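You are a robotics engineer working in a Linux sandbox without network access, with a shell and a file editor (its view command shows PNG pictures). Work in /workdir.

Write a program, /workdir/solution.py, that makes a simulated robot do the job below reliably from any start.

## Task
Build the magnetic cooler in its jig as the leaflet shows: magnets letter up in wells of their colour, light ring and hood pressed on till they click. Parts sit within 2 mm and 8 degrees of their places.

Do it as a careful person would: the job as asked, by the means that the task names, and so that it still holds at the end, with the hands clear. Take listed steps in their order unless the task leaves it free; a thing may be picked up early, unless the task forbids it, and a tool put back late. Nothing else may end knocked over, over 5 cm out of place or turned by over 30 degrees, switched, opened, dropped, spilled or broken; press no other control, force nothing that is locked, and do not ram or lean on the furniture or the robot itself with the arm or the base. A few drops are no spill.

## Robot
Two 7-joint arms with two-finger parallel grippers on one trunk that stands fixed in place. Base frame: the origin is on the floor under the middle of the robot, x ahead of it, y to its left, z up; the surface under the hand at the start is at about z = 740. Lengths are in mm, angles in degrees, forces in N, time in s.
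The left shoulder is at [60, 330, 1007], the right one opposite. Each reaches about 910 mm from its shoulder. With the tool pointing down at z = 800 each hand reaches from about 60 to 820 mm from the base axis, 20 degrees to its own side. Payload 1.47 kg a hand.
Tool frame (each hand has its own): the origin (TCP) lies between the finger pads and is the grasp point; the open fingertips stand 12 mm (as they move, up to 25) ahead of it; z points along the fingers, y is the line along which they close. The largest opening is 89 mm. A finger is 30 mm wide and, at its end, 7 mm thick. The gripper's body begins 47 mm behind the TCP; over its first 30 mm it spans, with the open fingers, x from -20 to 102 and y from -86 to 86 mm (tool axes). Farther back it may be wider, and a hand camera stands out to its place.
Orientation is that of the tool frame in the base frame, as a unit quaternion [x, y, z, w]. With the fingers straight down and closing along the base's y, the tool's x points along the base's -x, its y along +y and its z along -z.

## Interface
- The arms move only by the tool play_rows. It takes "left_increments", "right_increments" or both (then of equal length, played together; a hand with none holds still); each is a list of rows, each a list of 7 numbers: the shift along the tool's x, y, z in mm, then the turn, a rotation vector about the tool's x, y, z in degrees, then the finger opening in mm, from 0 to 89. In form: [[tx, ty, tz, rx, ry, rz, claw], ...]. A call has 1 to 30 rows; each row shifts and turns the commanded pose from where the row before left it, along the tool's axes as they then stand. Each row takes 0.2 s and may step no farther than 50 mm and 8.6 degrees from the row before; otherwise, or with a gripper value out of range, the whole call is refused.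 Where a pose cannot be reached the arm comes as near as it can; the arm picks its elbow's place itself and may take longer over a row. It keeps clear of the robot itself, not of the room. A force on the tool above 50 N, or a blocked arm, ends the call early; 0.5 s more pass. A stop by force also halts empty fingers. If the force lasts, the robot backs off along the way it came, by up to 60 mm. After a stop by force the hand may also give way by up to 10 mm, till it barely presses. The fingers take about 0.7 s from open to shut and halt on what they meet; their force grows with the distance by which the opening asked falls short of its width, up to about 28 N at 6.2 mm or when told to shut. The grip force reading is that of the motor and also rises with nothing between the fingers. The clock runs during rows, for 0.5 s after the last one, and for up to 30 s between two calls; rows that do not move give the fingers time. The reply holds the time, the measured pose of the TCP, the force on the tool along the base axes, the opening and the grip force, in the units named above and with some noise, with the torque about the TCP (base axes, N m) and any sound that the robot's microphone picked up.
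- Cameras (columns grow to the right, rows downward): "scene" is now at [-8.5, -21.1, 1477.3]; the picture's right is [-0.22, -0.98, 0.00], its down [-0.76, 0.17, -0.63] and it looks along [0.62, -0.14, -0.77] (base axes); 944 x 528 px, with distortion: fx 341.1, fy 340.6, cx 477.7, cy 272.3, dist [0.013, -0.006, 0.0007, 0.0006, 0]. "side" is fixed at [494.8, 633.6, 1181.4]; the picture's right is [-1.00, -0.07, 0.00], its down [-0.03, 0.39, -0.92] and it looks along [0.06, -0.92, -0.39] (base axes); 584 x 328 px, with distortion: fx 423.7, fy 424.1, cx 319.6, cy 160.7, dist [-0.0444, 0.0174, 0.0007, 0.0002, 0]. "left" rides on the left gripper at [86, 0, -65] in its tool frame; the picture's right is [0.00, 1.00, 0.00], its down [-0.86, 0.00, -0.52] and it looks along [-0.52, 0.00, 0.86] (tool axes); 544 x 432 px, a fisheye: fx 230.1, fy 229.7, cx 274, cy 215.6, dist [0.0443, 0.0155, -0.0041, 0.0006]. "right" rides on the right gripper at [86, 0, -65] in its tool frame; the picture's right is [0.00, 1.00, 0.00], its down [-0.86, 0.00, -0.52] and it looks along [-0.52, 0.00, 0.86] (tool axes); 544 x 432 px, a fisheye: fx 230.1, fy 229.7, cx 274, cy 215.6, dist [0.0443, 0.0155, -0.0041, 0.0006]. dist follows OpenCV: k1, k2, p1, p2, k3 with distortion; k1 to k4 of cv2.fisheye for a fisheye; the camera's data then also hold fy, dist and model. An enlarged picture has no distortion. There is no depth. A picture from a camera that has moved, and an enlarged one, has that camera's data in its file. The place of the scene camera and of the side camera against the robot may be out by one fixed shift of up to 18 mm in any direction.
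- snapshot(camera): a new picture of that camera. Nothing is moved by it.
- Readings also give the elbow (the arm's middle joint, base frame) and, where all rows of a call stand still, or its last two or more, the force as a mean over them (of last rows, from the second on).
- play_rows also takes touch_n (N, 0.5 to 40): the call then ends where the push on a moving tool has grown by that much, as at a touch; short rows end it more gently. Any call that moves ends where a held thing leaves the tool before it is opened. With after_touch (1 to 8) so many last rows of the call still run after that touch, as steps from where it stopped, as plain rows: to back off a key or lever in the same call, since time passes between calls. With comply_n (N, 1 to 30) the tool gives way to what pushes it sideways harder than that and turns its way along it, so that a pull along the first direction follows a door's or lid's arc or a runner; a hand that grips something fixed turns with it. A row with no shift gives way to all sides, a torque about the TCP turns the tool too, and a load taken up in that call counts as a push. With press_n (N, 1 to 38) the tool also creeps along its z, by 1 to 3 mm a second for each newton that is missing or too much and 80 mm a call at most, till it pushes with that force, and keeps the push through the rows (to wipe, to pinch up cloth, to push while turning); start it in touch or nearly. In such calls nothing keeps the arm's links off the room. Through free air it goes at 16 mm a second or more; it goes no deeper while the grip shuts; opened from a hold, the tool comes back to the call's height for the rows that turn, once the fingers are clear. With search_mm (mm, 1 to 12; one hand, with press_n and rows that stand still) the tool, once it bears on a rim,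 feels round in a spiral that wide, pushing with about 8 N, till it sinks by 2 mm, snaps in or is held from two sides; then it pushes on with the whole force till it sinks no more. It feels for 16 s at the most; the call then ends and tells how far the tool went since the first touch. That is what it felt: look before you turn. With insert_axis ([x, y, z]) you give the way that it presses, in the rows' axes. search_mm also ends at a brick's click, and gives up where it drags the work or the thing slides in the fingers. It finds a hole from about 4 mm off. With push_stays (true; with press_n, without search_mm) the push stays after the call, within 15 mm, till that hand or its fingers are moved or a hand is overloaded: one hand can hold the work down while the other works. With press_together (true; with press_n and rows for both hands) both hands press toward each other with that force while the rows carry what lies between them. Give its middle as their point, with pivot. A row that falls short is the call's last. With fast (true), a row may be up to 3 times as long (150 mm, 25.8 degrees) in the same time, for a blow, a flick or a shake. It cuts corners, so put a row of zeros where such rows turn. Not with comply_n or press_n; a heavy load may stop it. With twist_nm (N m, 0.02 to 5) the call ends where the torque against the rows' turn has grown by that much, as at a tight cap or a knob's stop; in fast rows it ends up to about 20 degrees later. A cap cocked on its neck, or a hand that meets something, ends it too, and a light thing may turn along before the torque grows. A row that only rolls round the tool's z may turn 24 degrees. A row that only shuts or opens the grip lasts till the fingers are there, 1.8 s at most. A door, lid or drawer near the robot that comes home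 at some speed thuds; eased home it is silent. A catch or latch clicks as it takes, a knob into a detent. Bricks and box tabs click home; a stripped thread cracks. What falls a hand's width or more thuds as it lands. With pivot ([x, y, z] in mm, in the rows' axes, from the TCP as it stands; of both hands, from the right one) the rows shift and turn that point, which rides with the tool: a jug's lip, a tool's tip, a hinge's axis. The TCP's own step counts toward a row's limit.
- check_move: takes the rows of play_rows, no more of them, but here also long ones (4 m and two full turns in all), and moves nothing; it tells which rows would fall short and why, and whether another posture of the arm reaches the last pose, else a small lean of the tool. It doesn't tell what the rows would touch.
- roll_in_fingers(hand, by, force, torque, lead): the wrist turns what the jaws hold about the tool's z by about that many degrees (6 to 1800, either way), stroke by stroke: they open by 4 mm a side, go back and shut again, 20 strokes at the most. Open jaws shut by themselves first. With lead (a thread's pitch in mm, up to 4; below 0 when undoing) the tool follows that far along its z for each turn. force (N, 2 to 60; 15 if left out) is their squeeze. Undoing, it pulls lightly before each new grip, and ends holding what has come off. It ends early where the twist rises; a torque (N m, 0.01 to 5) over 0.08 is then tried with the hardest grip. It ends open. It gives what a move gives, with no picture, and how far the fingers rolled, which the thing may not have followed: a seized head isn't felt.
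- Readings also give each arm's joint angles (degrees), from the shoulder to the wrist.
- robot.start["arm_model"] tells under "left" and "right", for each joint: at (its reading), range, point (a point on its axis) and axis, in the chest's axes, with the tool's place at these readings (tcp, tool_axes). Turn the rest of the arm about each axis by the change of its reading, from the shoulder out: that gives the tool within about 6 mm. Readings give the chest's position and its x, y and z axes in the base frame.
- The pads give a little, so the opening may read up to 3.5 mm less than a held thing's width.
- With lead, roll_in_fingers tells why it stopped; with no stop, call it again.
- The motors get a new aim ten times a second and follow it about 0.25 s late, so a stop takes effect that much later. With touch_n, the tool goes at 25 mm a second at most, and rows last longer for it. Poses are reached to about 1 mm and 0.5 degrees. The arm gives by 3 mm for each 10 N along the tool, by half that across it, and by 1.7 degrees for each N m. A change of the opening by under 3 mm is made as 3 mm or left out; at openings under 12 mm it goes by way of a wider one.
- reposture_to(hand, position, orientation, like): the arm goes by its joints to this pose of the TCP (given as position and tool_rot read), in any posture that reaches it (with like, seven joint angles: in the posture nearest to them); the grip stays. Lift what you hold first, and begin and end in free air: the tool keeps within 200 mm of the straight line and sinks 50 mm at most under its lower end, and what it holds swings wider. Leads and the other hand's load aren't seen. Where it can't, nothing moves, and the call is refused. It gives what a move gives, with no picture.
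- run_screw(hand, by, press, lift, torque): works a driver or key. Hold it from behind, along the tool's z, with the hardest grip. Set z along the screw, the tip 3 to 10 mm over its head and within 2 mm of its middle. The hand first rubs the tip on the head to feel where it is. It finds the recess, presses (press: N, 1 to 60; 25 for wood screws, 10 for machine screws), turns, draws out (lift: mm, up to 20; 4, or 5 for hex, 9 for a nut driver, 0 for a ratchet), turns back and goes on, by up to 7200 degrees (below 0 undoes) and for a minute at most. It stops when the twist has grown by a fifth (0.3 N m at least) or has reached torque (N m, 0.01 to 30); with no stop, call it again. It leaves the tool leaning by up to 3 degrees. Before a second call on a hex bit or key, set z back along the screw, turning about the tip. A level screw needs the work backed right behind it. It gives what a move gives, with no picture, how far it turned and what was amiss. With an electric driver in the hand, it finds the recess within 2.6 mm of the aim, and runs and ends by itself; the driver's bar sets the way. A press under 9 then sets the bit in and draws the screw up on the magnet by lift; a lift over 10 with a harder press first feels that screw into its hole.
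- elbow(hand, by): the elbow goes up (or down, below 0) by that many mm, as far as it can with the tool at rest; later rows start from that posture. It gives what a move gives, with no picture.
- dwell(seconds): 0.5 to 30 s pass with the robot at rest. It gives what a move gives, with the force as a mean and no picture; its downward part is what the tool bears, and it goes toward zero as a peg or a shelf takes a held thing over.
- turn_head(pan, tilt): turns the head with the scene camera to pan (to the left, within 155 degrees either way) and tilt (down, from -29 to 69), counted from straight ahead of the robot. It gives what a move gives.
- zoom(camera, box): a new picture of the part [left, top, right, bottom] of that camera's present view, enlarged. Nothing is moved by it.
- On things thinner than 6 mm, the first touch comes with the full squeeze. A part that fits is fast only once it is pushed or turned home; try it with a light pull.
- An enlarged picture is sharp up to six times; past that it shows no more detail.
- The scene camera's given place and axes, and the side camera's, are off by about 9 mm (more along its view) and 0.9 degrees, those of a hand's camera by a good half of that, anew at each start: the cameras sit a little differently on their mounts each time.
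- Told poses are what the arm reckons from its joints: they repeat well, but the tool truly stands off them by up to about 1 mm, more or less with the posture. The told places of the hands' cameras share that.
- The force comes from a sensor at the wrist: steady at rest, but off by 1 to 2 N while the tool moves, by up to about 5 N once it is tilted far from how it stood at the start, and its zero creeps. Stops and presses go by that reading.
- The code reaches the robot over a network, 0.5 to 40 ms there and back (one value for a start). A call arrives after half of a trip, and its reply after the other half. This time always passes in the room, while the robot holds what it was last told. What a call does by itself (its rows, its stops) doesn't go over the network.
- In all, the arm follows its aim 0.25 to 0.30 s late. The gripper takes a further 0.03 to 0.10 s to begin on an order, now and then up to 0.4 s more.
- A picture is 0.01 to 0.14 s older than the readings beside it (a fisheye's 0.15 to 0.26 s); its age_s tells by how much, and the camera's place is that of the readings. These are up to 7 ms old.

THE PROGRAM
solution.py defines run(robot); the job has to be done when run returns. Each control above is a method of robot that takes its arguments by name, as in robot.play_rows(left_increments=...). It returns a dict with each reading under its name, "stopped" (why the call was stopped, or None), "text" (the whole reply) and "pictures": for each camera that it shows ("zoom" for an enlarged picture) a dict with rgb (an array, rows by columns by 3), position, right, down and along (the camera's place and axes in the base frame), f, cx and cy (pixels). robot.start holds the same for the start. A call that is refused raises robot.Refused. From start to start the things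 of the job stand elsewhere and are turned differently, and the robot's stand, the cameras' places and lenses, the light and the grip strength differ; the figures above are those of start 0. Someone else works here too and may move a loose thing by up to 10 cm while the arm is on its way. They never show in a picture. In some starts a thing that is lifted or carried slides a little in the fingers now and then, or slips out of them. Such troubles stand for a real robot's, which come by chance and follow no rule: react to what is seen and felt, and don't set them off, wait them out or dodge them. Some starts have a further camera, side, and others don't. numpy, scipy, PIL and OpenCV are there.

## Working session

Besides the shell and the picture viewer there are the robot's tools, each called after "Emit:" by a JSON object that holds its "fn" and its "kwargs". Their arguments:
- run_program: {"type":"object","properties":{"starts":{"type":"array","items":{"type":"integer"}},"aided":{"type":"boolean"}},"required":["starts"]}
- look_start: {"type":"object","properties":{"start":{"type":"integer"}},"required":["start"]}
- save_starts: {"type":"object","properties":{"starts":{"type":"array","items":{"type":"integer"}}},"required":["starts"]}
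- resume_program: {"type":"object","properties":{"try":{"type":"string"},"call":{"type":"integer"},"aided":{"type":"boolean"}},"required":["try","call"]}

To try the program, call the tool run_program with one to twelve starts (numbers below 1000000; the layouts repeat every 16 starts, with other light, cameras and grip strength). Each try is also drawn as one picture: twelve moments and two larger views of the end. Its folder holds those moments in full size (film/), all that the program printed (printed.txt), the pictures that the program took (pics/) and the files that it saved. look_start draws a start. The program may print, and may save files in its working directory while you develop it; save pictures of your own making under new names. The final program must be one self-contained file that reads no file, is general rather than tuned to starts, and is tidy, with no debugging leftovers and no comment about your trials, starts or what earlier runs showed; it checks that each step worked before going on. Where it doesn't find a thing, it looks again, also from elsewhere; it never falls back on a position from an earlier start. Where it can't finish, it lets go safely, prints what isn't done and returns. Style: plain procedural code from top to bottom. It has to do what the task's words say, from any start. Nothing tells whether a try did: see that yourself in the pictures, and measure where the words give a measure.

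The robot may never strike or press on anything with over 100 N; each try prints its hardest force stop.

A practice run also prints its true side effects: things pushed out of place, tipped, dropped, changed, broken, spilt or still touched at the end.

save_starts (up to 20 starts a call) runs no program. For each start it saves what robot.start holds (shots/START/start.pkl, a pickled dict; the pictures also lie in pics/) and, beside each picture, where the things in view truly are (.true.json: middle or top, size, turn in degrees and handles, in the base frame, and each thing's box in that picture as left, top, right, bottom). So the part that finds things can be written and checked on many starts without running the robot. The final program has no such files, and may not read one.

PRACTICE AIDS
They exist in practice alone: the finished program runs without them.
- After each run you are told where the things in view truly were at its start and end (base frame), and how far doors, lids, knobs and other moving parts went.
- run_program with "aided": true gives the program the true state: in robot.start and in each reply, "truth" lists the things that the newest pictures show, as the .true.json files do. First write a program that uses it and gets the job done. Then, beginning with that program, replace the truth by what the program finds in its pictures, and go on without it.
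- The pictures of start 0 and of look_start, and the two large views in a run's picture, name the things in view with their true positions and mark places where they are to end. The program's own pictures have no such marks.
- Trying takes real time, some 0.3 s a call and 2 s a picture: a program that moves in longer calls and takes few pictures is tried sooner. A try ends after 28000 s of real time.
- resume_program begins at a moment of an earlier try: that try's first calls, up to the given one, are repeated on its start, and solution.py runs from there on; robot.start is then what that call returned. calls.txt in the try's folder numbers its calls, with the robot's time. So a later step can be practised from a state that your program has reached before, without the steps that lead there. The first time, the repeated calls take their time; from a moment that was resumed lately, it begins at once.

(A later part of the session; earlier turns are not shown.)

```bash
cd /workdir && cat src/c_robot.py src/d_pictures.py
```

```text
# ---------------------------------------------------------------- the hands

HANDS = ("left", "right")
DOWN = turn(180 * Y)
WIDE = 88
SQUEEZE = 7
GIVE = 0.3  # mm by which the arm gives way for each newton along the tool
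cell = {}  # what is known of the robot and its work place; see wake_up()


class Trouble(Exception):
    """A step that didn't work."""


def other(hand):
    return HANDS[hand == "left"]


def tip_reach(opening):
    """How far the fingertips stand ahead of the TCP; the fingers swing on links of 55 mm."""
    return np.sqrt(55 ** 2 - (opening / 2 - 9) ** 2) - 29.9


def finger_solids(opening):
    tip, inner = tip_reach(opening), opening / 2
    return [box(xs, (inner + ys[0], inner + ys[1]), (tip - zs[1], tip - zs[0]), yaw)
            for yaw in (0, 180)
            for xs, ys, zs in (((-15, 15), (0, 7), (0, 43)), ((-8, 8), (7, 13), (8, 43)),
                               ((-15, 15), (3, 22), (43, 75)), ((-8, 8), (22, 42), (52, 75)))]


@functools.cache
def hand_points(opening, margin=0.0):
    """Points all over the fingers, with a margin at their sides, and round the gripper's body, camera and wrist."""
    def grid(xs, ys, zs):
        return np.array(list(itertools.product(xs, ys, zs)), float)

    tip, inner = tip_reach(opening), opening / 2
    side, back = 15 + margin, inner + 7 + margin
    finger = np.concatenate([
        grid(np.linspace(-side, side, 11), np.linspace(inner, back, 3), tip - np.array([0, 3, 6, 10])),
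        grid(np.linspace(-side, side, 5), (inner, back), tip - np.arange(14, 44, 4)),
        grid((-8, 0, 8), [back + 6], tip - np.arange(8, 44, 5)),
        grid((-15, 0, 15), (inner + 3, inner + 22), (tip - 43, tip - 55)),
        grid((-8, 8), [inner + 40], [tip - 54])])
    bulk = np.concatenate([
        grid((-20, 0, 20), np.linspace(-1, 1, 7) * max(inner + 44, 62), (-42, -75)),
        grid((-39, 0, 39), (-52, 0, 52), (-75, -100, -130)),
        grid((50, 78, 104), (-18, 18), (-55, -80, -105)),
        grid((-50, 0, 50), (-50, 0, 50), (-160, -200, -250, -300))])
    return np.concatenate([finger, finger * [1, -1, 1], bulk])


def measured(hand):
    pose = shift(*cell["reply"][hand + "_position"] + cell["bias"][hand])
    pose[:3, :3] = Rotation.from_quat(cell["reply"][hand + "_tool_rot"]).as_matrix()
    return pose


def opening_of(hand):
    return cell["reply"][hand + "_opening"]


def is_holding(hand):
    return opening_of(hand) > cell["claw"][hand] + 2.2


def force_on(hand):
    return np.array(cell["reply"][hand + "_force"])


def attitude(hand, pose):
    """The tool's spin and lean. At a spin of 0 or 360 its camera faces the shoulder and the wrist is at its end."""
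    lean = swing(-Z, pose[:3, 2])
    yaw = bearing(-(turn(-lean) @ pose)[:3, 0])
    return (yaw - bearing(pose[:3, 3] - cell["shoulder"][hand])) % 360, lean


def tool_pose(hand, point, spin, lean=(0, 0, 0)):
    yaw = spin + bearing(point - cell["shoulder"][hand])
    return put_at(turn(lean) @ turn(yaw * Z) @ DOWN, point)


def spare_reach(hand, pose):
    """How much farther the arm could stretch at this pose."""
    wrist = to_local(pose, cell["shoulder"][hand]) + 247 * Z
    return 648 - np.hypot(length(wrist[:2]) - 76, wrist[2])


def between(hand, start, goal, step, turn_step):
    """Poses on the straight way to the goal; the spin goes the way round that the wrist allows."""
    (spin, lean), (last_spin, last_lean) = attitude(hand, start), attitude(hand, goal)
    change = difference(goal, start)
    sweep = last_spin - spin if length(change[3:]) > 5 or length(change[:3]) > 60 else wrapped(last_spin - spin)
    round_shoulder = bearing(goal[:3, 3] - cell["shoulder"][hand]) - bearing(start[:3, 3] - cell["shoulder"][hand])
    turning = 1.15 * abs(sweep + round_shoulder) + 0.5 * abs(round_shoulder) + length(last_lean - lean)
    count = int(max(length(change[:3]) / step, turning / turn_step)) + 1
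    return [tool_pose(hand, start[:3, 3] + share * change[:3], spin + share * sweep, lean + share * (last_lean - lean))
            for share in np.arange(1, count + 1) / count]


def way_through(hand, start, goals, step, turn_step):
    poses = [start]
    for goal in goals:
        poses += between(hand, poses[-1], goal, step, turn_step)
    return poses


def rows_through(hand, goals, step, turn_step):
    poses = way_through(hand, cell["aim"][hand], goals, step, turn_step)
    rows = [[*difference(inverse(a) @ b, np.eye(4)).tolist(), float(cell["claw"][hand])]
            for a, b in zip(poses, poses[1:])]
    return rows, poses


def can_follow(hand, goals):
    rows, _ = rows_through(hand, goals, 200, 45)
    try:
        return "would fall short" not in cell["robot"].check_move(**{hand + "_increments": rows})["text"]
    except cell["robot"].Refused:
        return False


def play(hand, rows, **options):
    cell["reply"] = cell["robot"].play_rows(**{hand + "_increments": rows}, **options)
    cell["clicks"] += any(sound in cell["reply"]["text"].partition("heard")[2] for sound in ("snap", "click"))
    heard(options)  #dev
    return cell["reply"]["stopped"]


def still_rows(hand, count):
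    return [[0, 0, 0, 0, 0, 0, float(cell["claw"][hand])]] * count


def go(hand, *goals, step=45.0, claw=None, touch=None):
    """Moves through the goals. With a touch force it tells whether it met something on its way."""
    if claw is not None:
        cell["claw"][hand] = claw
    rows, poses = rows_through(hand, goals, step, 8.3)
    rows, poses = rows + still_rows(hand, 1), poses + poses[-1:]
    for first in range(0, len(rows), 30):
        stopped = play(hand, rows[first:first + 30], **(dict(touch_n=touch) if touch else {}))
        aim, here = poses[min(first + 30, len(rows))], measured(hand)
        if touch and stopped and "as much as was asked" in stopped:
            way = unit(aim[:3, 3] - poses[first][:3, 3])
            nearest = min(poses, key=lambda pose: length(difference(here, pose)))
            cell["aim"][hand] = shift(*way * (way @ difference(here, nearest)[:3])) @ nearest
            return True
        error = difference(here, aim)
        if stopped or length(error[:3]) > 6 or length(error[3:]) > 3:
            cell["aim"][hand] = here
            raise Trouble(f"the {hand} arm didn't get to its goal ({stopped or 'it fell short'})")
        # The aim is never told, so in free air it is kept in step with what the arm reports.
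        cell["aim"][hand] = nudged(aim, (0 if touch else 0.15 if length(error[:3]) < 1.5 else 0.8) * error)
    return False


def steady(hand, goal):
    """Works off the arm's small errors at a goal, by its readings."""
    for tolerance in (0.3, 0.4, 0.45, 0.5, 0.6, 0.6):
        error, push = difference(goal, measured(hand))[:3], force_on(hand)
        if length(error * [1, 1, 0.5]) < tolerance or go(hand, shift(*0.7 * error) @ cell["aim"][hand], touch=3):
            break
        note('   steady', error, force_on(hand))  #dev
        if length(force_on(hand) - push) > 1.5:
            break


def creep(hand, change):
    """A small, slow move in touch with something; the arm's springiness takes up what can't give way."""
    goal = nudged(cell["aim"][hand], np.r_[change, 0, 0, 0])
    rows, poses = rows_through(hand, [goal], max(0.7, length(change) / 15), 1.5)
    stopped = play(hand, rows + still_rows(hand, 1))
    cell["aim"][hand] = measured(hand) if stopped else poses[-1]
    if stopped and (cell["held"] or "left the tool" not in stopped):
        raise Trouble(f"the {hand} arm was stopped ({stopped})")


def bear_down(hand, force, level, unloaded):
    """Pushes down in steps, giving way sideways, to the force or the level, or till a click or a lost hold."""
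    start, clicks, held = measured(hand), cell["clicks"], is_holding(hand)
    for _ in range(30):
        push = force_on(hand) - unloaded
        down = min((force - push[2]) * GIVE, measured(hand)[2, 3] - level, 2)
        settled = abs(down) < 0.4 and length(push[:2]) < 2 + force / 5
        if settled or cell["clicks"] > clicks or (held and not is_holding(hand)):
            break
        # Under a hard push the arm bends sideways, and would skid off.
        aside = push[:2] * GIVE / 2 + 0.8 * (force > 10) * difference(start, measured(hand))[:2]
        creep(hand, [*aside, -down])
        note('   bear', measured(hand)[:3, 3], force_on(hand) - unloaded, opening_of(hand))  #dev


def set_fingers(hand, claw):
    cell["claw"][hand] = claw
    play(hand, still_rows(hand, 2))


def reposture(hand, pose):
    """Takes the empty hand to a pose high in the air, with the elbow up."""
    side = 1 if hand == "left" else -1
    like = [-side * bearing(pose[:3, 3] - cell["shoulder"][hand]), 0, 0, 115, 0, 70,
            side * (attitude(hand, pose)[0] - 180)]
    cell["reply"] = cell["robot"].reposture_to(hand=hand, position=pose[:3, 3].tolist(), like=[float(a) for a in like],
                                               orientation=Rotation.from_matrix(pose[:3, :3]).as_quat().tolist())
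    cell["aim"][hand] = measured(hand)


def rest_pose(hand):
    side = 1 if hand == "left" else -1
    return tool_pose(hand, cell["shoulder"][hand] + [400, side * 130, 10], 180 - side * 90)


# ---------------------------------------------------------------- pictures

def camera_pose(data):
    pose = shift(*data["position"])
    pose[:3, :3] = Rotation.from_matrix(np.array([data["right"], data["down"], data["along"]]).T).as_matrix()
    return pose


PICTURE_AGE = 0.25  # s; a picture is older than the readings, and must not show the robot still moving
NOMINAL_MOUNT = camera_pose(dict(position=(86, 0, -65), right=Y,
                                 down=(-0.8557, 0, -0.5174), along=(-0.5174, 0, 0.8557)))


def edges_in(rgb):
    """An image with its colour gradients and their noise."""
    smooth = cv2.GaussianBlur(rgb, (0, 0), 1.1)
    slopes = [cv2.Sobel(smooth, cv2.CV_32F, 1 - axis, axis, scale=1 / 8) for axis in (0, 1)]
    grain = np.median(np.hypot(length(slopes[0]), length(slopes[1]))[::3, ::3])
    return dict(rgb=rgb, slopes=slopes, grain=max(grain, 0.3))


def picture_of(data, hand=None):
    """A picture with its camera's pose and what stands in front of the lens."""
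    picture = edges_in(np.asarray(data["rgb"], np.float32))
    picture.update(f=data["f"], middle=np.array([data["cx"], data["cy"]]), pose=camera_pose(data), fingers=[])
    if hand:
        tool = shift(*cell["bias"][hand]) @ picture["pose"] @ inverse(NOMINAL_MOUNT)
        solids = finger_solids(opening_of(hand)) + [box((-20, 22), (-70, 70), (-80, -44))]
        picture.update(tool=tool, pose=tool @ cell["mount"][hand], fingers=moved(solids, tool))
    return picture


def project(picture, points):
    local = to_local(picture["pose"], points)
    return picture["f"] * local[..., :2] / np.maximum(local[..., 2:], 1) + picture["middle"]


def sample(image, pixels):
    pixels = np.clip(pixels, -9999, 9999).astype(np.float32)
    return cv2.remap(image, pixels[..., 0], pixels[..., 1], cv2.INTER_LINEAR)


def in_frame(picture, pixels, border=3):
    return ((pixels > border) & (pixels < np.array(picture["rgb"].shape[1::-1]) - 1 - border)).all(-1)


def photograph(hand, point, radius):
    """An enlarged picture, from a hand's camera, of a ball of that radius round the point."""
    lens = cell["lens"][hand]
    local = to_local(measured(hand) @ cell["mount"][hand], point)
    half = max(radius * length(local) / local[2] ** 2, 0.2)
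    sides = local[:2] / local[2] + half * np.array([[-1, 0], [0, -1], [1, 0], [0, 1]])
    angles = np.arctan(length(sides))
    bent = angles * np.polyval([*lens["dist"][::-1], 1], angles ** 2)
    pixels = lens["f"] * unit(sides) * bent[:, None] + [lens["cx"], lens["cy"]]
    size = np.array(np.shape(lens["rgb"])[1::-1])
    low = np.clip(np.floor([pixels[0, 0], pixels[1, 1]]), 0, size - 40)
    high = np.clip(np.ceil([pixels[2, 0], pixels[3, 1]]), low + 40, size)
    time.sleep(PICTURE_AGE)
    reply = cell["robot"].zoom(camera=hand, box=[int(value) for value in (*low, *high)])
    return picture_of(reply["pictures"]["zoom"], hand)


# ---------------------------------------------------------------- fitting models to pictures

# How far a pose may be in doubt: in every way, as it stands upright, or as it does so at a known level.
FREE = (5, 5, 5, 20, 20, 20)
UPRIGHT = (5, 5, 5, 0.001, 0.001, 20)
LEVEL = (20, 20, 0.001, 0.001, 0.001, 5)


def traced(picture, model, pose, others):
    """The model's visible edge points, and the edges' normals in the picture."""
    points, tangents = outline(model, pose, picture["pose"][:3, 3], [*others, *picture["fingers"]])
    pixels = project(picture, to_world(pose, points))
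    along = unit(project(picture, to_world(pose, points + 0.1 * tangents)) - pixels)
    inside = in_frame(picture, pixels)
    return points[inside], along[inside, ::-1] * [1, -1]


def edges_across(picture, pixels, normals, reach):
    """Offsets and weights of the edges that cross each normal within so many pixels."""
    steps = np.arange(-np.ceil(reach), np.ceil(reach) + 1)
    lines = pixels[:, None] + steps[:, None] * normals[:, None]
    along = normals[:, ::-1] * [-1, 1]
    dx, dy = (sum(sample(slope, lines + k * along[:, None]) for k in (-2.5, 0, 2.5)) / 3 for slope in picture["slopes"])
    across, askew = (length(dx * way[:, None, :1] + dy * way[:, None, 1:]) for way in (normals, along))
    before, peak, after = across[:, :-2], across[:, 1:-1], across[:, 2:]
    found = (peak > before) & (peak >= after) & (peak > 2.5 * askew[:, 1:-1])
    offsets = steps[1:-1] + found * 0.5 * (after - before) / np.maximum(2 * peak - before - after, 1e-6)
    peak = found * peak
    clearness = np.clip(peak / picture["grain"] / 2.5 - 0.5, 0, 1)
    return offsets, clearness * np.sqrt(peak / (peak.max(1, keepdims=True) + 1e-6))


def settle(scene, doubts, widths):
    """Finds the numbers with which scene(numbers) lies on the pictures' edges.

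    The scene is a list of (picture, model, pose, other solids). Each number is expected within its doubt of zero.
    Edges attract over each of the widths in turn. Returns the numbers and the share of the outline that was seen.
    """
    numbers, doubts = np.zeros(len(doubts)), np.array(doubts, float)
    for width in widths:
        views = scene(numbers)
        varied = [scene(numbers + 0.01 * row) for row in np.eye(len(numbers))]
        terms = []
        for index, (picture, model, pose, others) in enumerate(views):
            points, normals = traced(picture, model, pose, others)
            if len(points) < 5:
                continue
            pixels = project(picture, to_world(pose, points))
            moves = [project(view[index][0], to_world(view[index][2], points)) - pixels for view in varied]
            spread = max(width * picture["f"] / to_local(picture["pose"], pose[:3, 3])[2], 0.8)
            terms.append(((np.array(moves) * normals).sum(-1).T / 0.01, spread,
                          *edges_across(picture, pixels, normals, 3.5 * spread + 2)))
        if not terms:
            return numbers, 0.0
        change = np.zeros(len(numbers))
        for _ in range(8):
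            matrix, pull, seen = np.diag(1 / doubts ** 2), -numbers / doubts ** 2, []
            for slope, spread, offsets, weights in terms:
                near = weights * np.exp(-0.5 * ((offsets - (slope @ change)[:, None]) / spread) ** 2)
                total = near.sum(1) + 1e-9
                # Neighbouring edge points share their errors, so several count as one.
                trust = total / (total + 0.15) / spread ** 2 / 2
                matrix += (slope.T * trust) @ slope
                pull += (slope.T * trust) @ ((near * offsets).sum(1) / total)
                seen.append(near.max(1))
            change = np.linalg.solve(matrix, pull)
        numbers = numbers + change
    return numbers, np.concatenate(seen).mean()


def refine(model, pictures, pose, doubts, others=(), blur=0.6, axes=np.eye(3)):
    """The pose nearby that fits the pictures best, and the share of the outline that was seen."""
    def posed(numbers):
        return nudged(pose, np.r_[axes @ numbers[:3], axes @ numbers[3:6]])

    def scene(numbers):
        # The told poses are a little off, and differently so for each picture.
        slack = numbers[6:].reshape(-1, 3)
        slack = slack - slack.mean(0)
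        return [(picture, model, shift(*off) @ posed(numbers), others) for picture, off in zip(pictures, slack)]

    change, seen = settle(scene, [*doubts] + [0.15] * 3 * len(pictures), narrowing(blur))
    return posed(change), seen


def narrowing(blur):
    return np.geomspace(blur, 0.12, int(np.log(blur / 0.12) / 0.36) + 1)


def edge_field(picture, blur):
    """Edge strength, levelled, as a complex number that points at twice the angle of the edge's normal."""
    slope = picture["slopes"][0] + 1j * picture["slopes"][1]
    energy = (np.abs(slope) ** 2).sum(-1)
    field = (slope ** 2).sum(-1) / (cv2.dilate(energy, np.ones((5, 5))) + (3 * picture["grain"]) ** 2)
    real, imaginary = (cv2.GaussianBlur(half, (0, 0), blur) for half in (field.real, field.imag))
    return (real + 1j * imaginary).astype(np.complex64)


def promising(model, pictures, guesses, shifts, others, count):
    """Tries every guess with every shift, and tells the poses whose outlines run along the most edges."""
    fields = [edge_field(picture, 0.45 * model["step"] * picture["f"] / to_local(picture["pose"], guesses[0][:3, 3])[2])
              for picture in pictures]
    ranked, most_points = [], 100 if len(guesses) * len(shifts) > 500 else 400
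    for pose in guesses:
        scores = np.zeros(len(shifts))
        for picture, field in zip(pictures, fields):
            points, normals = traced(picture, model, shift(z=shifts[:, 2].max()) @ pose, others)
            some = np.linspace(0, len(points) - 1, min(len(points), most_points)).astype(int)
            points, ways = to_world(pose, points[some]), ((normals[some] @ [1, -1j]) ** 2).astype(np.complex64)
            for first in range(0, len(shifts), 250):
                pixels = np.rint(project(picture, points + shifts[first:first + 250, None])).astype(int)
                found = field[pixels[..., 1].clip(0, field.shape[0] - 1), pixels[..., 0].clip(0, field.shape[1] - 1)]
                scores[first:first + 250] += (found @ ways).real / (len(some) + 10)
        for _ in range(count if len(guesses) < count else 1):
            best = scores.argmax()
            ranked.append((scores[best], shift(*shifts[best]) @ pose))
            scores[length(shifts - shifts[best]) < 1.6 * model["step"]] = -1
    return [pose for _, pose in sorted(ranked, key=lambda entry: -entry[0])[:count]]


def best_fit(model, pictures, guesses, shifts, doubts, others=(), tries=4):
    """The best of the promising poses once they are refined. Poses inside other things count for less."""
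    fits = [refine(model, pictures, pose, doubts, others, 0.6 * model["step"])
            for pose in promising(model, pictures, guesses, shifts, others, tries)]
    sunk = [max(-gap(others, to_world(pose, model["points"])).min() - 2, 0) for pose, _ in fits]
    return max(((pose, seen - 0.08 * depth) for (pose, seen), depth in zip(fits, sunk)), key=lambda fit: fit[1])


def lattice(reach, step, levels=(0,)):
    ticks = np.arange(-round(reach / step), round(reach / step) + 1) * step
    return np.array([p for p in itertools.product(ticks, ticks, levels) if np.hypot(p[0], p[1]) <= reach + step / 2])
```

```bash
cd /workdir && cat src/e_moving.py src/f_finding.py
```

```text
# ---------------------------------------------------------------- moving about

def parts_named(name):
    return [part for part in cell["parts"] if part["name"] == name]


def middle_of_jig():
    return (cell["pallet"] @ SHELL_PLACE)[:3, 3]


def off_centre(points):
    """How far points lie from the axis of the assembly."""
    return length((points - cell["shell"][:3, 3])[..., :2])


def assembly():
    return [dict(model=SHELL, pose=cell["shell"])] + [part for part in cell["parts"] if part["fitted"]]


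def surroundings(but=None):
    solids = moved(BENCH, cell["pallet"]) + moved(SHELL["solids"], cell["shell"])
    for part in cell["parts"]:
        if part is not but:
            solids += moved(part["model"]["solids"], part["pose"])
    return solids


def obstacles(hand, but=None):
    resting_hand = moved([tube(0, 120, -30, 400)], shift(*rest_pose(other(hand))[:3, 3]))
    return surroundings(but) + moved([NEXT_WORK_PLACE, cell["leaflet"]], cell["pallet"]) + resting_hand


def room(pose, points, solids):
    """The least gap between the posed points and the solids; more than 10 mm is not told apart."""
    points = to_world(pose, points)
    middles = np.array([solid["pose"][:3, 3] for solid in solids])
    sizes = length(np.array([solid["half"] for solid in solids]))
    near = cdist(middles, points).min(1) < sizes + 10
    return gap(list(itertools.compress(solids, near)), points).min()


def lowest(pose, points):
    return to_world(pose, points)[:, 2].min()


def highest(part):
    return to_world(part["pose"], part["model"]["points"])[:, 2].max()


def top_of_assembly():
    return max(highest(piece) for piece in assembly())


def within_reach(hand, pose, spare=10):
    return 20 < attitude(hand, pose)[0] < 340 and spare_reach(hand, pose) > spare


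def bring_out(hand):
    """One hand works at a time, while the other one rests. With no hand named, both rest."""
    last = cell["working"]
    if last and last != hand:
        travel(last, rest_pose(last))
    cell["working"] = hand


def travel(hand, goal, claw=None):
    """Goes to a pose in the air: straight if that is clear, or else up, across and down, as low as may be."""
    bring_out(hand)
    claw = cell["claw"][hand] if claw is None else claw
    start, load = cell["aim"][hand], cell["held"]
    points = hand_points(round(max(claw, opening_of(hand))))
    if load:
        points = np.concatenate([points, to_world(load["grip"], load["model"]["points"])])
    else:
        points = np.concatenate([points, hand_points(round(min(claw, opening_of(hand))))])
    solids = obstacles(hand, load)
    middle = to_world(cell["pallet"], -60 * X)
    for inward, height in itertools.product((0, 70, 150), (-99, 36, 50, 65, 150)):
        ends = [shift(z=max(middle[2] + height - lowest(pose, points), 0)) @ pose for pose in (start, goal)]
        across = [shift(*inward * heading(bearing(middle - pose[:3, 3]))) @ pose for pose in ends if inward] + ends[1:]
        poses = way_through(hand, ends[0], across, 12, 12)
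        low = length(difference(goal, start)[:2]) > 20 and min(lowest(pose, points) for pose in poses) < middle[2] + 30
        if not low and all(spare_reach(hand, pose) > 0 and room(pose, points, solids) > 3 for pose in poses):
            break
    else:
        raise Trouble(f"the {hand} hand has no clear way")
    if ends[0][2, 3] > start[2, 3] + 1:
        go(hand, ends[0], step=15)
    go(hand, *across, step=30 if load else 45, claw=claw)
    if ends[1][2, 3] > goal[2, 3] + 0.1 and go(hand, goal, step=5, touch=6):
        raise Trouble(f"the {hand} hand met something on its way down")


def view_pose(hand, point, spin, back, height):
    """A clear pose, with about that spin, that has the point so far toward the camera and so far ahead of the TCP."""
    solids = obstacles(hand)
    sideways = heading(bearing(point - cell["shoulder"][hand]) - 90)
    options = sorted(itertools.product(range(-300, 301, 20), (0, 10, 20, 30), (0, 20, 40)),
                     key=lambda option: abs(option[0]) + 3 * option[1] + 2 * option[2])
    for more_spin, lean, more_height in options:
        pose = tool_pose(hand, point, spin + more_spin, lean * sideways) @ shift(-back, 0, -height - more_height)
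        if 0 < spin + more_spin < 360 and within_reach(hand, pose) and room(pose, hand_points(WIDE), solids) > 9:
            return pose
    raise Trouble(f"the {hand} hand has no room to look")


def look_at(hand, point, radius, spin, back, height):
    travel(hand, view_pose(hand, point, spin, back, height), WIDE)
    return photograph(hand, point, radius)


# ---------------------------------------------------------------- finding things

def top_view(pictures, frame, xs, ys):
    """The pictures laid onto the xy plane of a frame, and the place of each pixel in that frame."""
    places = np.stack(np.broadcast_arrays(xs[:, None], ys, 0.0), -1)
    view = np.zeros(places.shape, np.float32)
    nearest = np.full(places.shape[:2], np.inf)
    for picture in pictures:
        pixels = project(picture, to_world(frame, places))
        size = np.array(picture["rgb"].shape[1::-1]) - 1
        outward = np.abs(pixels / size - 0.5).max(-1)
        view[outward < nearest] = sample(picture["rgb"], pixels.clip(0, size))[outward < nearest]
        nearest = np.minimum(nearest, outward)
    return view, places


def tinge(rgb, hue):
    """How strong a hue is in each pixel. Red lies at 0, blue at 120, green at 210 and yellow at 280."""
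    level = np.log(rgb + 10)
    red, blue = level[..., 0] - level[..., 1], level[..., 2] - level[..., 1]
    cos, sin = heading(hue)[:2].tolist()
    return red * cos + blue * sin - np.abs(blue * cos - red * sin)


def disc(diameter):
    return cv2.getStructuringElement(cv2.MORPH_ELLIPSE, (int(diameter) | 1,) * 2)


def opened(image, diameter):
    """The image without what is bright and narrower than the diameter."""
    return cv2.morphologyEx(image, cv2.MORPH_OPEN, disc(diameter))


def wide_views():
    """Pictures of the whole work place, one after another: from the head, and then from each hand held high."""
    lens = cell["lens"]["scene"]
    middle, size = np.array([lens["cx"], lens["cy"]]), np.array(np.shape(lens["rgb"])[1::-1])
    corners = np.clip(middle + lens["f"] * np.array([[-0.9, -0.6], [0.9, 0.5]]), 0, size).astype(int)
    for pan in (0, -25, 25):
        cell["robot"].turn_head(pan=pan, tilt=50)
        time.sleep(PICTURE_AGE)
        yield picture_of(cell["robot"].zoom(camera="scene", box=corners.ravel().tolist())["pictures"]["zoom"])
    for hand, side in (("right", -1), ("left", 1)):
        reposture(hand, put_at(DOWN, cell["shoulder"][hand] + [370, -side * 230, 80]))
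        picture = photograph(hand, np.r_[measured(hand)[:2, 3] + [170, 0], TABLE_LEVEL], 620)
        reposture(hand, rest_pose(hand))
        yield picture


def find_pallet():
    """Finds the green pallet, and tells the picture that shows it."""
    for picture in wide_views():
        guesses = []
        for yaw in range(-44, 45, 4):
            frame = shift(z=TABLE_LEVEL + PALLET_THICKNESS) @ turn(yaw * Z)
            view, places = top_view([picture], frame, np.arange(0, 1100, 5), np.arange(-900, 900, 5))
            green = np.log(view + 10) @ [-1, 2, -1]
            contrast = cv2.blur(green, (125, 65)) - cv2.blur(green, (135, 75))
            guesses.append((contrast.max(), frame @ shift(*places.reshape(-1, 3)[contrast.argmax()])))
        contrast, pose = max(guesses, key=lambda guess: guess[0])
        note('pallet', contrast, pose[:3, 3], bearing(pose[:3, 0]))  #dev
        if contrast > 0.035:
            cell["pallet"], _ = refine(PALLET, [picture], pose, LEVEL, blur=8)
            return picture
    raise Trouble("the pallet can't be found")


def find_leaflet(picture):
    """The room that the leaflet takes, in the pallet's frame: it leans back from a line behind the pallet."""
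    frame = cell["pallet"] @ shift(z=-PALLET_THICKNESS)
    view, places = top_view([picture], frame, np.arange(176, 420, 2), np.arange(-400, 400, 2))
    light = view.min(-1).astype(np.uint8)
    white = opened(cv2.threshold(light, 0, 1, cv2.THRESH_OTSU)[1], 5) > 0
    feet = places[white.argmax(0), np.arange(white.shape[1])][white.any(0)]
    lines = []
    for yaw in range(-25, 26):
        local = to_local(turn(yaw * Z), feet)
        lines += [(local[np.abs(local[:, 0] - depth) < 3], yaw) for depth in local[::10, 0]]
    line, yaw = max(lines, key=lambda entry: len(entry[0]), default=([], 0))
    if len(line) < 60:  # not seen, so the hands keep out of all that lies behind the pallet
        line, yaw = np.array([[190, 0, 0]]), 0
    # It may go on behind something else at either end, up to its whole width.
    first, last = np.percentile(line[:, 1], [3, 97])
    sheet = box((0, 200), (min(first - 15, last - 420), max(last + 15, first + 420)), (0, 330))
    return moved([sheet], turn(yaw * Z) @ shift(line[:, 0].mean() - 8, 0, -PALLET_THICKNESS) @ turn(33 * Y))[0]


def roundness(field, inner, outer):
    """How far the edges between two radii run round each pixel, on the worse half of the way round."""
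    offsets = np.add.outer(1j * np.arange(-outer, outer + 1), np.arange(-outer, outer + 1))
    ring, scores = (np.abs(offsets) >= inner) & (np.abs(offsets) <= outer), []
    for sector in range(8):
        band = ring & (np.angle(offsets, deg=True) % 360 // 45 == sector)
        kernel = band * np.exp(2j * np.angle(offsets)) / band.sum()
        scores.append(cv2.filter2D(field.real, -1, kernel.real) + cv2.filter2D(field.imag, -1, kernel.imag))
    return np.sort(scores, 0)[:4].mean(0)


def likeness(view):
    """How much each square millimetre of a top view, of twice that fineness, looks like the middle of each part."""
    def soft(image, blur):
        return cv2.GaussianBlur(image, (0, 0), blur)

    def blob(image, least, most):
        image = opened(cv2.morphologyEx(image, cv2.MORPH_CLOSE, disc(5)), least)
        return soft(image - opened(image, most), least / 3)

    colour = {name: tinge(soft(view, 2)[::2, ::2], model["hue"]).clip(0, 0.5)
              for name, model in PARTS.items() if "hue" in model}
    # Where copper glares it looks yellow or white.
    warm = np.maximum(colour["copper block"], colour["ring fan"])
    field = edge_field(edges_in(np.log(view + 10) * 100), 0.5)
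    rim, grille, fins = (roundness(*band)[::2, ::2] for band in ((field, 48, 64), (field, 22, 46), (-field, 14, 34)))
    # Seen aslant, the fins are no more than a dark patch full of edges.
    level = np.log(soft(view.max(-1), 6) + 10)
    busy = soft(np.clip(np.median(level) - level, 0, 0.3) * opened(soft(np.abs(field), 4), 21), 14)[::2, ::2]
    white = blob(opened(np.log(soft(view, 0.8).min(-1) + 10), 19)[::2, ::2], 11, 25)
    return {"ring fan": blob(colour["ring fan"], 24, 61),
            "grille hood": grille,
            "light ring": rim,
            "heat sink": fins + 2 * busy,
            "red magnet": blob(colour["red magnet"], 7, 25),
            "blue magnet": blob(colour["blue magnet"], 7, 25),
            "copper block": blob(warm, 13, 35) + white * (0.1 + 2 * soft(warm, 8)),
            "cooling tile": white}


def overview(wander):
    """Pictures of each half of the pallet, taken from high above by the hand on that side."""
    views = {}
    for hand, side in sorted(zip(HANDS, (1, -1)), key=lambda pair: pair[0] != cell["working"]):
        point = to_world(cell["pallet"], [0, side * 215, 0] + cell["dice"].uniform(-wander, wander, 3) * (X + Y))
        travel(hand, view_pose(hand, point, (side * 90 - bearing(point - cell["shoulder"][hand])) % 360, 0, 275), WIDE)
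        views[hand] = [photograph(hand, to_world(cell["pallet"], np.array([x, side * y, 0])), 76)
                       for x in (-140, 0, 140) for y in (45, 175, 320)]
    return views


def survey(views):
    """Notes where the loose parts are."""
    for hand, picture in [(hand, picture) for hand in HANDS for picture in views[hand]]:
        picture.update(pose=picture["tool"] @ cell["mount"][hand], slopes=None)
    frame, halves = cell["pallet"] @ shift(z=8), []
    for hand, side in zip(HANDS, (1, -1)):
        view, places = top_view(views[hand], frame, np.arange(-230, 230, 0.5), side * 170 + np.arange(-230, 230, 0.5))
        places = places[::2, ::2]
        weight = (side * places[..., 1] > -12) * np.clip(2 - gap(PALLET["solids"], places) / 30, 0.3, 1)
        weight *= gap([NEXT_WORK_PLACE, cell["leaflet"]], places - PALLET_THICKNESS * Z) > 8
        places = to_world(frame, places)
        halves.append((likeness(view), weight, places, views[hand][0]["pose"][:3, 3]))
    cell["parts"] = [part for part in cell["parts"] if part["fitted"]]
    taken = []
    for name in halves[0][0]:
        model = PARTS[name]
        for _ in range(model.get("count", 1) - len(parts_named(name))):
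            peaks = []
            for scores, weight, places, eye in halves:
                score = scores[name] * weight * (1 - 0.7 * (off_centre(places) < 45 + model["width"] / 2))
                for point, width in taken + [(part["pose"][:3, 3], model["width"]) for part in parts_named(name)]:
                    score *= 1 - 0.9 * (length((places - point)[..., :2]) < (width + model["width"]) / 2 + 5)
                for point in cell["misses"][name]:
                    score *= 1 - 0.5 * (length((places - point)[..., :2]) < model["width"] / 2 + 12)
                peaks.append((score.max(), places.reshape(-1, 3)[score.argmax()], eye))
            _, point, eye = max(peaks, key=lambda peak: peak[0])
            taken.append((point, model["width"]))
            beside = gap(PALLET["solids"], to_local(frame, point)) > 2
            foot = cell["pallet"][2, 3] - beside * PALLET_THICKNESS + (off_centre(point) < 50) * JIG_HEIGHT
            point = eye + (point - eye) * (eye[2] - foot - model["height"]) / (eye[2] - point[2])
            cell["parts"].append(dict(name=name, model=model, pose=shift(*point - model["height"] / 2 * Z),
                                      fitted=False, presses=0))
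            found(name, _, point, halves, taken)  #dev
```

```bash
cd /workdir && cat src/g_inspect.py src/i_run.py
```

```text
# ---------------------------------------------------------------- close looks

def solve_mount(hand, sightings, level_doubt):
    """Sets the camera's mount and the shell's pose so that all sightings of the shell agree."""
    shell = cell["shell"]

    def misfit(numbers):
        mount = NOMINAL_MOUNT @ nudged(np.eye(4), numbers)
        errors = [difference(tool @ mount @ seen, nudged(shell, numbers[6:])) / 0.3 for tool, seen in sightings]
        return np.r_[np.ravel(errors), numbers / [5, 5, 8, 0.5, 0.5, 0.5, 30, 30, level_doubt, 0.05, 0.05, 10]]

    result = least_squares(misfit, np.zeros(12), loss="soft_l1", f_scale=2)
    cell["mount"][hand] = NOMINAL_MOUNT @ nudged(np.eye(4), result.x)
    cell["shell"] = nudged(shell, result.x[6:])
    note('mount', hand, result.x, np.abs(result.fun).max())  #dev


def feel_jig(hand):
    """The level of the jig's top, felt with the fingertips."""
    middle = cell["shell"][:3, 3]
    away = bearing(middle - cell["shoulder"][hand])
    points = hand_points(14)
    poses = [tool_pose(hand, middle - 47 * heading(away), attitude(hand, rest_pose(hand))[0], lean * heading(away - 90))
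             for lean in range(0, 40, 2)]
    pose = next((pose for pose in poses if within_reach(hand, shift(z=60) @ pose)), None)
    if pose is None:
        raise Trouble(f"the {hand} hand doesn't reach the jig")
    pose = shift(*pose[:3, 3] - to_world(pose, tip_reach(14) * Z)) @ pose
    travel(hand, shift(z=24) @ pose, 14)
    for depth, step in ((20, 2.0), (5, 0.5)):
        if not go(hand, shift(z=-depth) @ pose, step=step, touch=2.5):
            raise Trouble("the jig isn't where it was seen")
        level, pose = lowest(measured(hand), points), cell["aim"][hand]
        note('touch', hand, level)  #dev
        go(hand, shift(z=2.5) @ pose)
    return level


def read_wells(picture, shell):
    """Notes how much more red than blue each well looks."""
    rims = np.array([circle_edge(7.1, 4, well, 1.0)[:, :3] for well in WELLS])
    colours = sample(picture["rgb"], project(picture, to_world(shell, rims)))
    red, blue = (tinge(colours, PARTS[name]["hue"]) for name in ("red magnet", "blue magnet"))
    cell["redness"] += np.median(red - blue, 1)


def calibrate(hand):
    """Finds how the hand's camera sits, from views round the shell and a touch on the jig. Tells the shell's place."""
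    sightings = []
    for spin, back, height in ((320, 80, 120), (320, 0, 70), (230, 0, 65), (140, 0, 65), (140, 70, 80), (230, 70, 110)):
        shell = cell["shell"]
        spin = spin if hand == "right" else 360 - spin
        picture = look_at(hand, shell[:3, 3], 36 if sightings else 55, spin, back, height)
        shifts = lattice(10, 1, (-4, 0, 4)) if len(sightings) > 2 else lattice(24, 1, range(-16, 17, 4))
        pose, seen = best_fit(SHELL, [picture], [shell], shifts, (5, 5, 5, 1, 1, 5), tries=3)
        note('cal', hand, seen)  #dev
        if seen > 0.35:
            sightings.append((picture["tool"], inverse(picture["pose"]) @ pose))
            solve_mount(hand, sightings, 1)
            read_wells(picture, pose)
    if len(sightings) < 4:
        raise Trouble("the shell isn't where it was seen")
    cell["shell"] = put_at(cell["shell"], [*cell["shell"][:2, 3], feel_jig(hand)])
    solve_mount(hand, sightings, 0.03)
    cell["pallet"] = put_at(cell["pallet"], cell["shell"][:3, 3]) @ shift(*-SHELL_PLACE[:3, 3])
    return cell["shell"][:3, 3]


def sight_assembly(pictures):
    """Notes where the assembly stands, as it has play in the jig. Tells how much too high the pictures put it."""
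    pieces = [(piece["model"], inverse(cell["shell"]) @ piece["pose"]) for piece in assembly()]
    whole = dict(SHELL, solids=[solid for model, pose in pieces for solid in moved(model["solids"], pose)],
                 points=np.concatenate([to_world(pose, model["points"]) for model, pose in pieces]),
                 tangents=np.concatenate([model["tangents"] @ pose[:3, :3].T for model, pose in pieces]))
    loose = [solid for part in cell["parts"] if not part["fitted"] and part is not cell["held"]
             for solid in moved(part["model"]["solids"], part["pose"])]
    centred = put_at(cell["shell"], middle_of_jig())
    fits = [refine(whole, pictures, pose, (1.5, 1.5, 0.5, 0.001, 0.001, 2), loose, 0.4)
            for pose in promising(whole, pictures, [centred], lattice(2.5, 0.5, (-0.8, 0, 0.8)), loose, 3)]
    pose, seen = max(fits, key=lambda fit: fit[1])
    change = difference(pose, centred)
    note('  assembly', seen, change[[0, 1, 2, 5]])  #dev
    peek(pictures[-1:], whole, pose, loose, 'assembly')  #dev
    if seen < 0.28 or length(change[:2]) > 2.8 or abs(change[2]) > 2:
        return 0.0
    cell["shell"] = shift(z=-change[2]) @ pose
    for piece, (_, place) in zip(assembly(), pieces):
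        piece["pose"] = cell["shell"] @ place
    return change[2]


def resting_poses(model, point, tilts):
    """The ways in which a part may rest at the pallet's level with those tilts."""
    poses, looks = [], model["looks"]
    for tilt in tilts:
        ways = np.linspace(0, 360, max(1, round(36 * np.sin(np.radians(tilt)))), endpoint=False)
        spins = [0]
        if looks and (tilt % 180 == 0 or looks < 90):
            spins = np.linspace(0, looks, max(3, looks // 10), endpoint=False)
        elif looks:
            spins = (-10, 0, 10)
        for way, spin in itertools.product(ways, spins):
            pose = turn(way * Z) @ turn(tilt * X) @ turn(spin * Z)
            poses.append(put_at(pose, [*point[:2], cell["pallet"][2, 3] - lowest(pose, model["points"])]))
    return poses


def facing(pose, picture):
    """The angle under which a picture shows a part's top."""
    return angle_between(pose[:3, 2], picture["pose"][:3, 3] - pose[:3, 3])


def top_is_marked(model, pose, picture, others):
    """Whether the face taken for the top shows a letter or the walls of a pocket; None if it is hidden."""
    frame, ticks = pose @ shift(z=model["height"] / 2), np.arange(-model["marks"], model["marks"], 0.2)
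    view, places = top_view([picture], frame, ticks, ticks)
    points = to_world(frame, places[::4, ::4].reshape(-1, 3))
    covered = hidden([*others, *picture["fingers"]], points, picture["pose"][:3, 3]).mean()
    if facing(pose, picture) > 66 or covered > 0.03:
        return None
    # Rows and columns are averaged to quiet the grain; the second difference passes over smooth glare.
    profiles = np.array([np.log(view + 10).mean(axis) for axis in (0, 1)])
    sharpest = length(profiles[:, 8:] - 2 * profiles[:, 4:-4] + profiles[:, :-8]).max()
    note('marked', facing(pose, picture), sharpest)  #dev
    return sharpest > 0.2


def right_way_up(hand, part, pose, pictures):
    """A magnet and the block have the same outline either way up; the marks on their top tell."""
    model, others = part["model"], surroundings(part)
    both = [pose, pose @ turn(180 * X)]
    for side in [*both, None]:
        for picture, guess in itertools.product(pictures[::-1], (0, 1)):
            marked = top_is_marked(model, both[guess], picture, others)
            if marked is not None:
                return both[guess if marked else 1 - guess]
        if side is not None:
            spin = (bearing(-side[:3, 2]) - bearing(pose[:3, 3] - cell["shoulder"][hand])) % 360
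            pictures.append(look_at(hand, pose[:3, 3], 20, spin, -30, 55))
    raise Trouble(f"can't see which way up the {part['name']} lies")


def has_its_colour(model, pose, pictures):
    if "hue" not in model:
        return True
    points = to_world(pose, 0.8 * model["points"])
    colours = [sample(picture["rgb"], project(picture, points)[None]) for picture in pictures]
    note('colour', np.percentile(tinge(np.array(colours), model["hue"]), 75))  #dev
    return np.percentile(tinge(np.array(colours), model["hue"]), 75) > 0.08


def locate(part, pictures, reach):
    """The part's pose in close pictures, looked for that far round its noted place, and the share that was seen."""
    model, point, others = part["model"], part["pose"][:3, 3], surroundings(part)
    small, nearby = model["width"] < 20, lattice(3, 0.75, np.arange(-3, 4))

    def vacant(middles):  # keeps a small part from being taken for its neighbour; the large ones are hollow
        return (gap(others, middles) > 0) | (not small)

    pose, seen = best_fit(model, pictures, [part["pose"]], nearby, FREE, others, 2)
    fits = [(pose, seen * vacant(pose[:3, 3]))]
    levels = [-PALLET_THICKNESS, 0, POST_HEIGHT]
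    if off_centre(point) < 50:
        levels = [0, *np.arange(JIG_HEIGHT, top_of_assembly() - cell["pallet"][2, 3] + 1.5, 1.3 * model["step"])]
    for tilts in ([0], range(10, 91, 10) if small else range(8, 50, 8)):
        if max(seen for _, seen in fits) < 0.85 * model["shows"]:
            guesses, shifts = resting_poses(model, point, tilts), lattice(reach, model["step"], levels)
            shifts = shifts[vacant(guesses[0][:3, 3] + shifts)]
            fits.append(best_fit(model, pictures, guesses, shifts, FREE, others, 3 + len(tilts)))
    pose, seen = max(fits, key=lambda fit: fit[1])
    o = [tilt_of(pose), *[f[1] for f in fits]]  #dev
    # A slight tilt is believed only if it fits clearly better than none.
    if tilt_of(pose) < 10:
        upright = nudged(pose, np.r_[0, 0, 0, swing(pose[:3, 2], Z)])
        level = best_fit(model, pictures, [upright], nearby / 2, UPRIGHT, others, 3)
        o += [level[1]]  #dev
        if level[1] > seen - 0.025:
            pose, seen = level
    # Spokes and fins count for little in an outline, so the turn is searched for by itself too.
    if 0 < model["looks"] < 90:
        turned = [pose @ turn(yaw * Z) for yaw in range(0, model["looks"], 2)]
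        fits = [(pose, seen), best_fit(model, pictures, turned, lattice(0, 1), UPRIGHT, others, 2)]
        pose, seen = max(fits, key=lambda fit: fit[1])
        o += [seen]  #dev
    cell['o'] = np.array(o)  #dev
    return pose, seen * vacant(pose[:3, 3])


def inspect(hand, part, luck):
    """Measures a part's pose from two close views. Tells the pictures if it is there."""
    model, point, others = part["model"], part["pose"][:3, 3], surroundings(part)
    reach, pictures = 8 + model["width"] / 3, []
    middle, radius = point, model["width"] / 2 + reach + 3
    if off_centre(point) < 27:
        middle, radius = np.r_[cell["shell"][:2, 3], point[2]], 38
    spin = attitude(hand, cell["aim"][hand])[0] + luck * cell["dice"].uniform(-70, 70)
    for back, height in ((86, 70), (0, 60)):
        pictures.append(look_at(hand, middle, radius, spin, back, height))
        spin = attitude(hand, cell["aim"][hand])[0]
    pose, seen = locate(part, pictures, reach)
    note('inspect', hand, part['name'], cell['o'], pose[:3, 3], tilt_of(pose), truth(pose))  #dev
    peek(pictures, model, pose, others, part['name'])  #dev
    enough = 0.45 if off_centre(pose[:3, 3]) < 27 else 0.72 - 0.07 * luck
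    if seen < enough * model["shows"] or not has_its_colour(model, pose, pictures):
        return None
    if "marks" in model:
        righted = right_way_up(hand, part, pose, pictures)
        if righted is not pose:
            pose, _ = refine(model, pictures, righted, FREE, others)
    part["pose"] = pose
    return pictures


def check_fitted(pictures):
    """Takes back the parts that no longer sit right; a finger that brushes one can leave it wedged aslant."""
    for part in cell["parts"]:
        model, seat, others = part["model"], part["pose"], surroundings(part)
        if part["fitted"]:
            leaning = [nudged(seat, np.r_[0.6 * heading(way - 90) + 1.2 * Z, 14 * heading(way)])
                       for way in range(0, 360, 45)]
            pose, seen = refine(model, pictures, seat, FREE, others, 0.4)
            if seen < 0.8 * model["shows"]:
                pose, seen = best_fit(model, pictures, [seat, *leaning], lattice(0.7, 0.7), FREE, others, 3)
            note('  fitted', part['name'], seen, difference(pose, seat)[:3], tilt_of(pose))  #dev
            if tilt_of(pose) > 8 or seen < 0.35 * model["shows"]:
                part.update(fitted=False, presses=0)


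# ---------------------------------------------------------------- the job

def choose_hand(part, setbacks):
    """The hand that reaches both the part and the jig best. After a setback the other one has a go."""
    def distance(hand, pose):
        return length(pose[:2, 3] - cell["shoulder"][hand][:2])

    def cost(hand):
        farthest = max(distance(hand, part["pose"]), distance(hand, cell["shell"]))
        return farthest - 60 * (hand == cell["working"]) if farthest < 700 else 1000 + distance(hand, part["pose"])

    best = min(HANDS, key=cost)
    return other(best) if setbacks % 3 == 2 and distance(other(best), part["pose"]) < 760 else best


def finish_in_seat(hand, part, pictures, luck):
    """Ticks off a part that sits right, and presses on one that nearly does. Tells whether it did either."""
    model, too_high = part["model"], sight_assembly(pictures)
    seat = min(free_seats(part), key=lambda seat: length(difference(part["pose"], seat) * [9, 9, 9, 1, 1, 1]))
    error = difference(part["pose"], shift(z=too_high) @ seat)
    aside, high, tilt = length(error[:2]), error[2], tilt_of(part["pose"])
    note('AT SEAT', part['name'], error, cell['clicks'])  #dev
    if "pressed" in model:
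        near = aside < 4 and high < model["caught"] + 0.3 and tilt < 3.5 and part["presses"] < 6
        if cell["clicks"]:
            home = near and high < 0.6 + 0.4 * part["presses"]
        else:
            home = near and high < 0.5 and cell["full_presses"] > 2
    else:
        twist = abs(error[5]) * (model["looks"] == 90)
        near = aside < 3.5 and tilt < 36 and twist < 6 and part["presses"] < 3
        home = (aside < 1.8 + 0.2 * luck and high < min(model["rim"] / 2, 1.3) + 0.2 * luck
                and tilt < 3 + luck and twist < 5)
    if home:
        if not parts_named("light ring")[0]["fitted"] and model["width"] < 20:
            check_fitted(pictures)
        play_in_seat = np.clip(error[:2], -1.2, 1.2) * (model["seat"] >= 10)
        part.update(fitted=True, pose=shift(*play_in_seat) @ seat @ turn(error[5] * Z))
    elif near:
        press(hand, part, shift(z=too_high) @ seat)
    return home or near


def look_for(hand, part, luck):
    """Close pictures of a part. If it isn't there, the whole pallet is looked over again."""
    pictures = inspect(hand, part, luck)
    if not pictures:
        cell["misses"][part["name"]].append(part["pose"][:3, 3])
        survey(overview(35 * luck))
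        raise Trouble(f"the {part['name']} wasn't where it was last seen")
    return pictures


def make_room(hand, part, luck):
    """Moves a loose part away that lies close to this one. Tells whether there was one to move."""
    def distance(each):
        return gap(moved(each["model"]["solids"], each["pose"]), to_world(part["pose"], part["model"]["points"])).min()

    near = [each for each in cell["parts"] if each is not part and not each["fitted"] and distance(each) < 18]
    for neighbour in sorted(near, key=distance):
        look_for(hand, neighbour, luck)
        plan = plan_moving(hand, neighbour, luck)
        if plan and not plan["shallow"]:
            pick(hand, neighbour, plan)
            put_down(hand, plan["last"])
            return True
    return False


def advance(name, setbacks):
    """Looks closely at a loose part of that name, and does the next thing that it needs."""
    loose = [part for part in parts_named(name) if not part["fitted"]]
    part = min(loose, key=lambda part: off_centre(part["pose"][:3, 3]))
    hand, luck = choose_hand(part, setbacks), min(setbacks, 2)
    pictures = look_for(hand, part, luck)
    if off_centre(part["pose"][:3, 3]) < 27 and finish_in_seat(hand, part, pictures[:2], luck):
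        return
    plan = plan_fitting(hand, part, luck) or plan_moving(hand, part, luck)
    if (not plan or plan.get("shallow")) and make_room(hand, part, luck):
        return
    if not plan:
        raise Trouble(f"the {hand} hand can't get at the {name}")
    pick(hand, part, plan)
    if "seat" in plan:
        insert(hand, part, plan["seat"])
    else:
        put_down(hand, plan["last"])


def get_clear():
    """After a step that went wrong: sets down what is still held, and lifts the hand."""
    hand, part = cell["working"], cell["held"]
    if not hand:
        return
    play(hand, still_rows(hand, 2))
    cell["aim"][hand] = measured(hand)
    if part and is_holding(hand):
        with contextlib.suppress(Trouble):
            last = place_to_put_down(hand, part, measured(hand), part["grip"], round(opening_of(hand)), 0)
            if last is not None:
                put_down(hand, last)
    if cell["held"] and is_holding(hand):
        with contextlib.suppress(Trouble):
            go(hand, put_at(cell["aim"][hand], [*measured(hand)[:2, 3], TABLE_LEVEL]), step=2, touch=3)
        let_go(hand, 2)
    elif cell["held"]:
        point = (measured(hand) @ part["grip"])[:3, 3]
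        level = cell["pallet"][2, 3] + JIG_HEIGHT * (off_centre(point) < 50) + part["model"]["height"] / 2
        cell["held"], part["pose"] = None, put_at(part["pose"], [*point[:2], min(point[2], level)])
    elif is_holding(hand):
        set_fingers(hand, min(round(opening_of(hand) + 6), WIDE))
    go(hand, shift(z=20) @ cell["aim"][hand], step=6)


def wake_up(robot):
    start = robot.start
    cell.clear()
    cell.update(
        robot=robot, reply=start, lens=start["pictures"], dice=np.random.default_rng(0),
        working=None,  # the hand that is out over the pallet
        held=None,  # the part in its fingers
        clicks=0, full_presses=0,  # since the last part was picked up
        parts=[],
        misses={name: [] for name in PARTS},  # where a part was looked for in vain
        redness=np.zeros(len(WELLS)),
        mount=dict.fromkeys(HANDS, NOMINAL_MOUNT),  # each camera's pose on its tool
        bias=dict.fromkeys(HANDS, np.zeros(3)),  # added to each arm's told position
        claw=dict.fromkeys(HANDS, WIDE))  # the opening last asked for
    cell["aim"] = {hand: measured(hand) for hand in HANDS}
    cell["shoulder"] = {hand: start["chest position"] + np.dot(arm["point"][0], start["chest axes"])
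                        for hand, arm in start["arm_model"].items() if hand in HANDS}


def look_round(setbacks):
    """Finds the work place, sets up the cameras and finds the parts."""
    bring_out(None)
    for hand in HANDS:
        reposture(hand, rest_pose(hand))
    cell["leaflet"] = find_leaflet(find_pallet())
    cell["shell"] = cell["pallet"] @ SHELL_PLACE
    views = overview(20 * min(setbacks, 2))
    cell["pallet"], _ = refine(PALLET, views["left"] + views["right"], cell["pallet"], LEVEL, blur=14)
    note('pallet', _, cell['pallet'][:3, 3], bearing(cell['pallet'][:3, 0]))  #dev
    cell["shell"] = cell["pallet"] @ SHELL_PLACE
    first, second = calibrate("right"), calibrate("left")
    # The arms' told poses differ a little; the right one's are shifted so that both find the shell in one place.
    cell["bias"]["right"] = cell["bias"]["right"] + second - first
    cell["aim"]["right"] = measured("right")
    note('bias', second - first, 'wells', cell['redness'])  #dev
    survey(views)


def still_to_do():
    """The steps that are left, in the leaflet's order."""
    fitted = [part["name"] for part in cell["parts"] if part["fitted"]]
    return [name for name, model in PARTS.items() for _ in range(model.get("count", 1) - fitted.count(name))]


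def run(robot):
    wake_up(robot)
    troubles = (Trouble, robot.Refused, ValueError, cv2.error)  # the last two: a picture with nothing to fit to
    fewest, tries, setbacks = len(still_to_do()), 0, 0
    while still_to_do() and tries < 20:
        try:
            if cell["parts"]:
                checkpoint(still_to_do()[0])  #dev
                advance(still_to_do()[0], setbacks + tries // 5)
            else:
                look_round(setbacks)
        except troubles as trouble:
            print(f"Setback: {trouble}.")
            note('TROUBLE', trouble)  #dev
            setbacks += 1
            with contextlib.suppress(*troubles):
                get_clear()
        tries += 1
        if len(still_to_do()) < fewest:
            fewest, tries, setbacks = len(still_to_do()), 0, 0
    with contextlib.suppress(*troubles):
        bring_out(None)
    print("Not done: " + ", ".join(still_to_do()) + "." if still_to_do() else "The cooler is built.")
```

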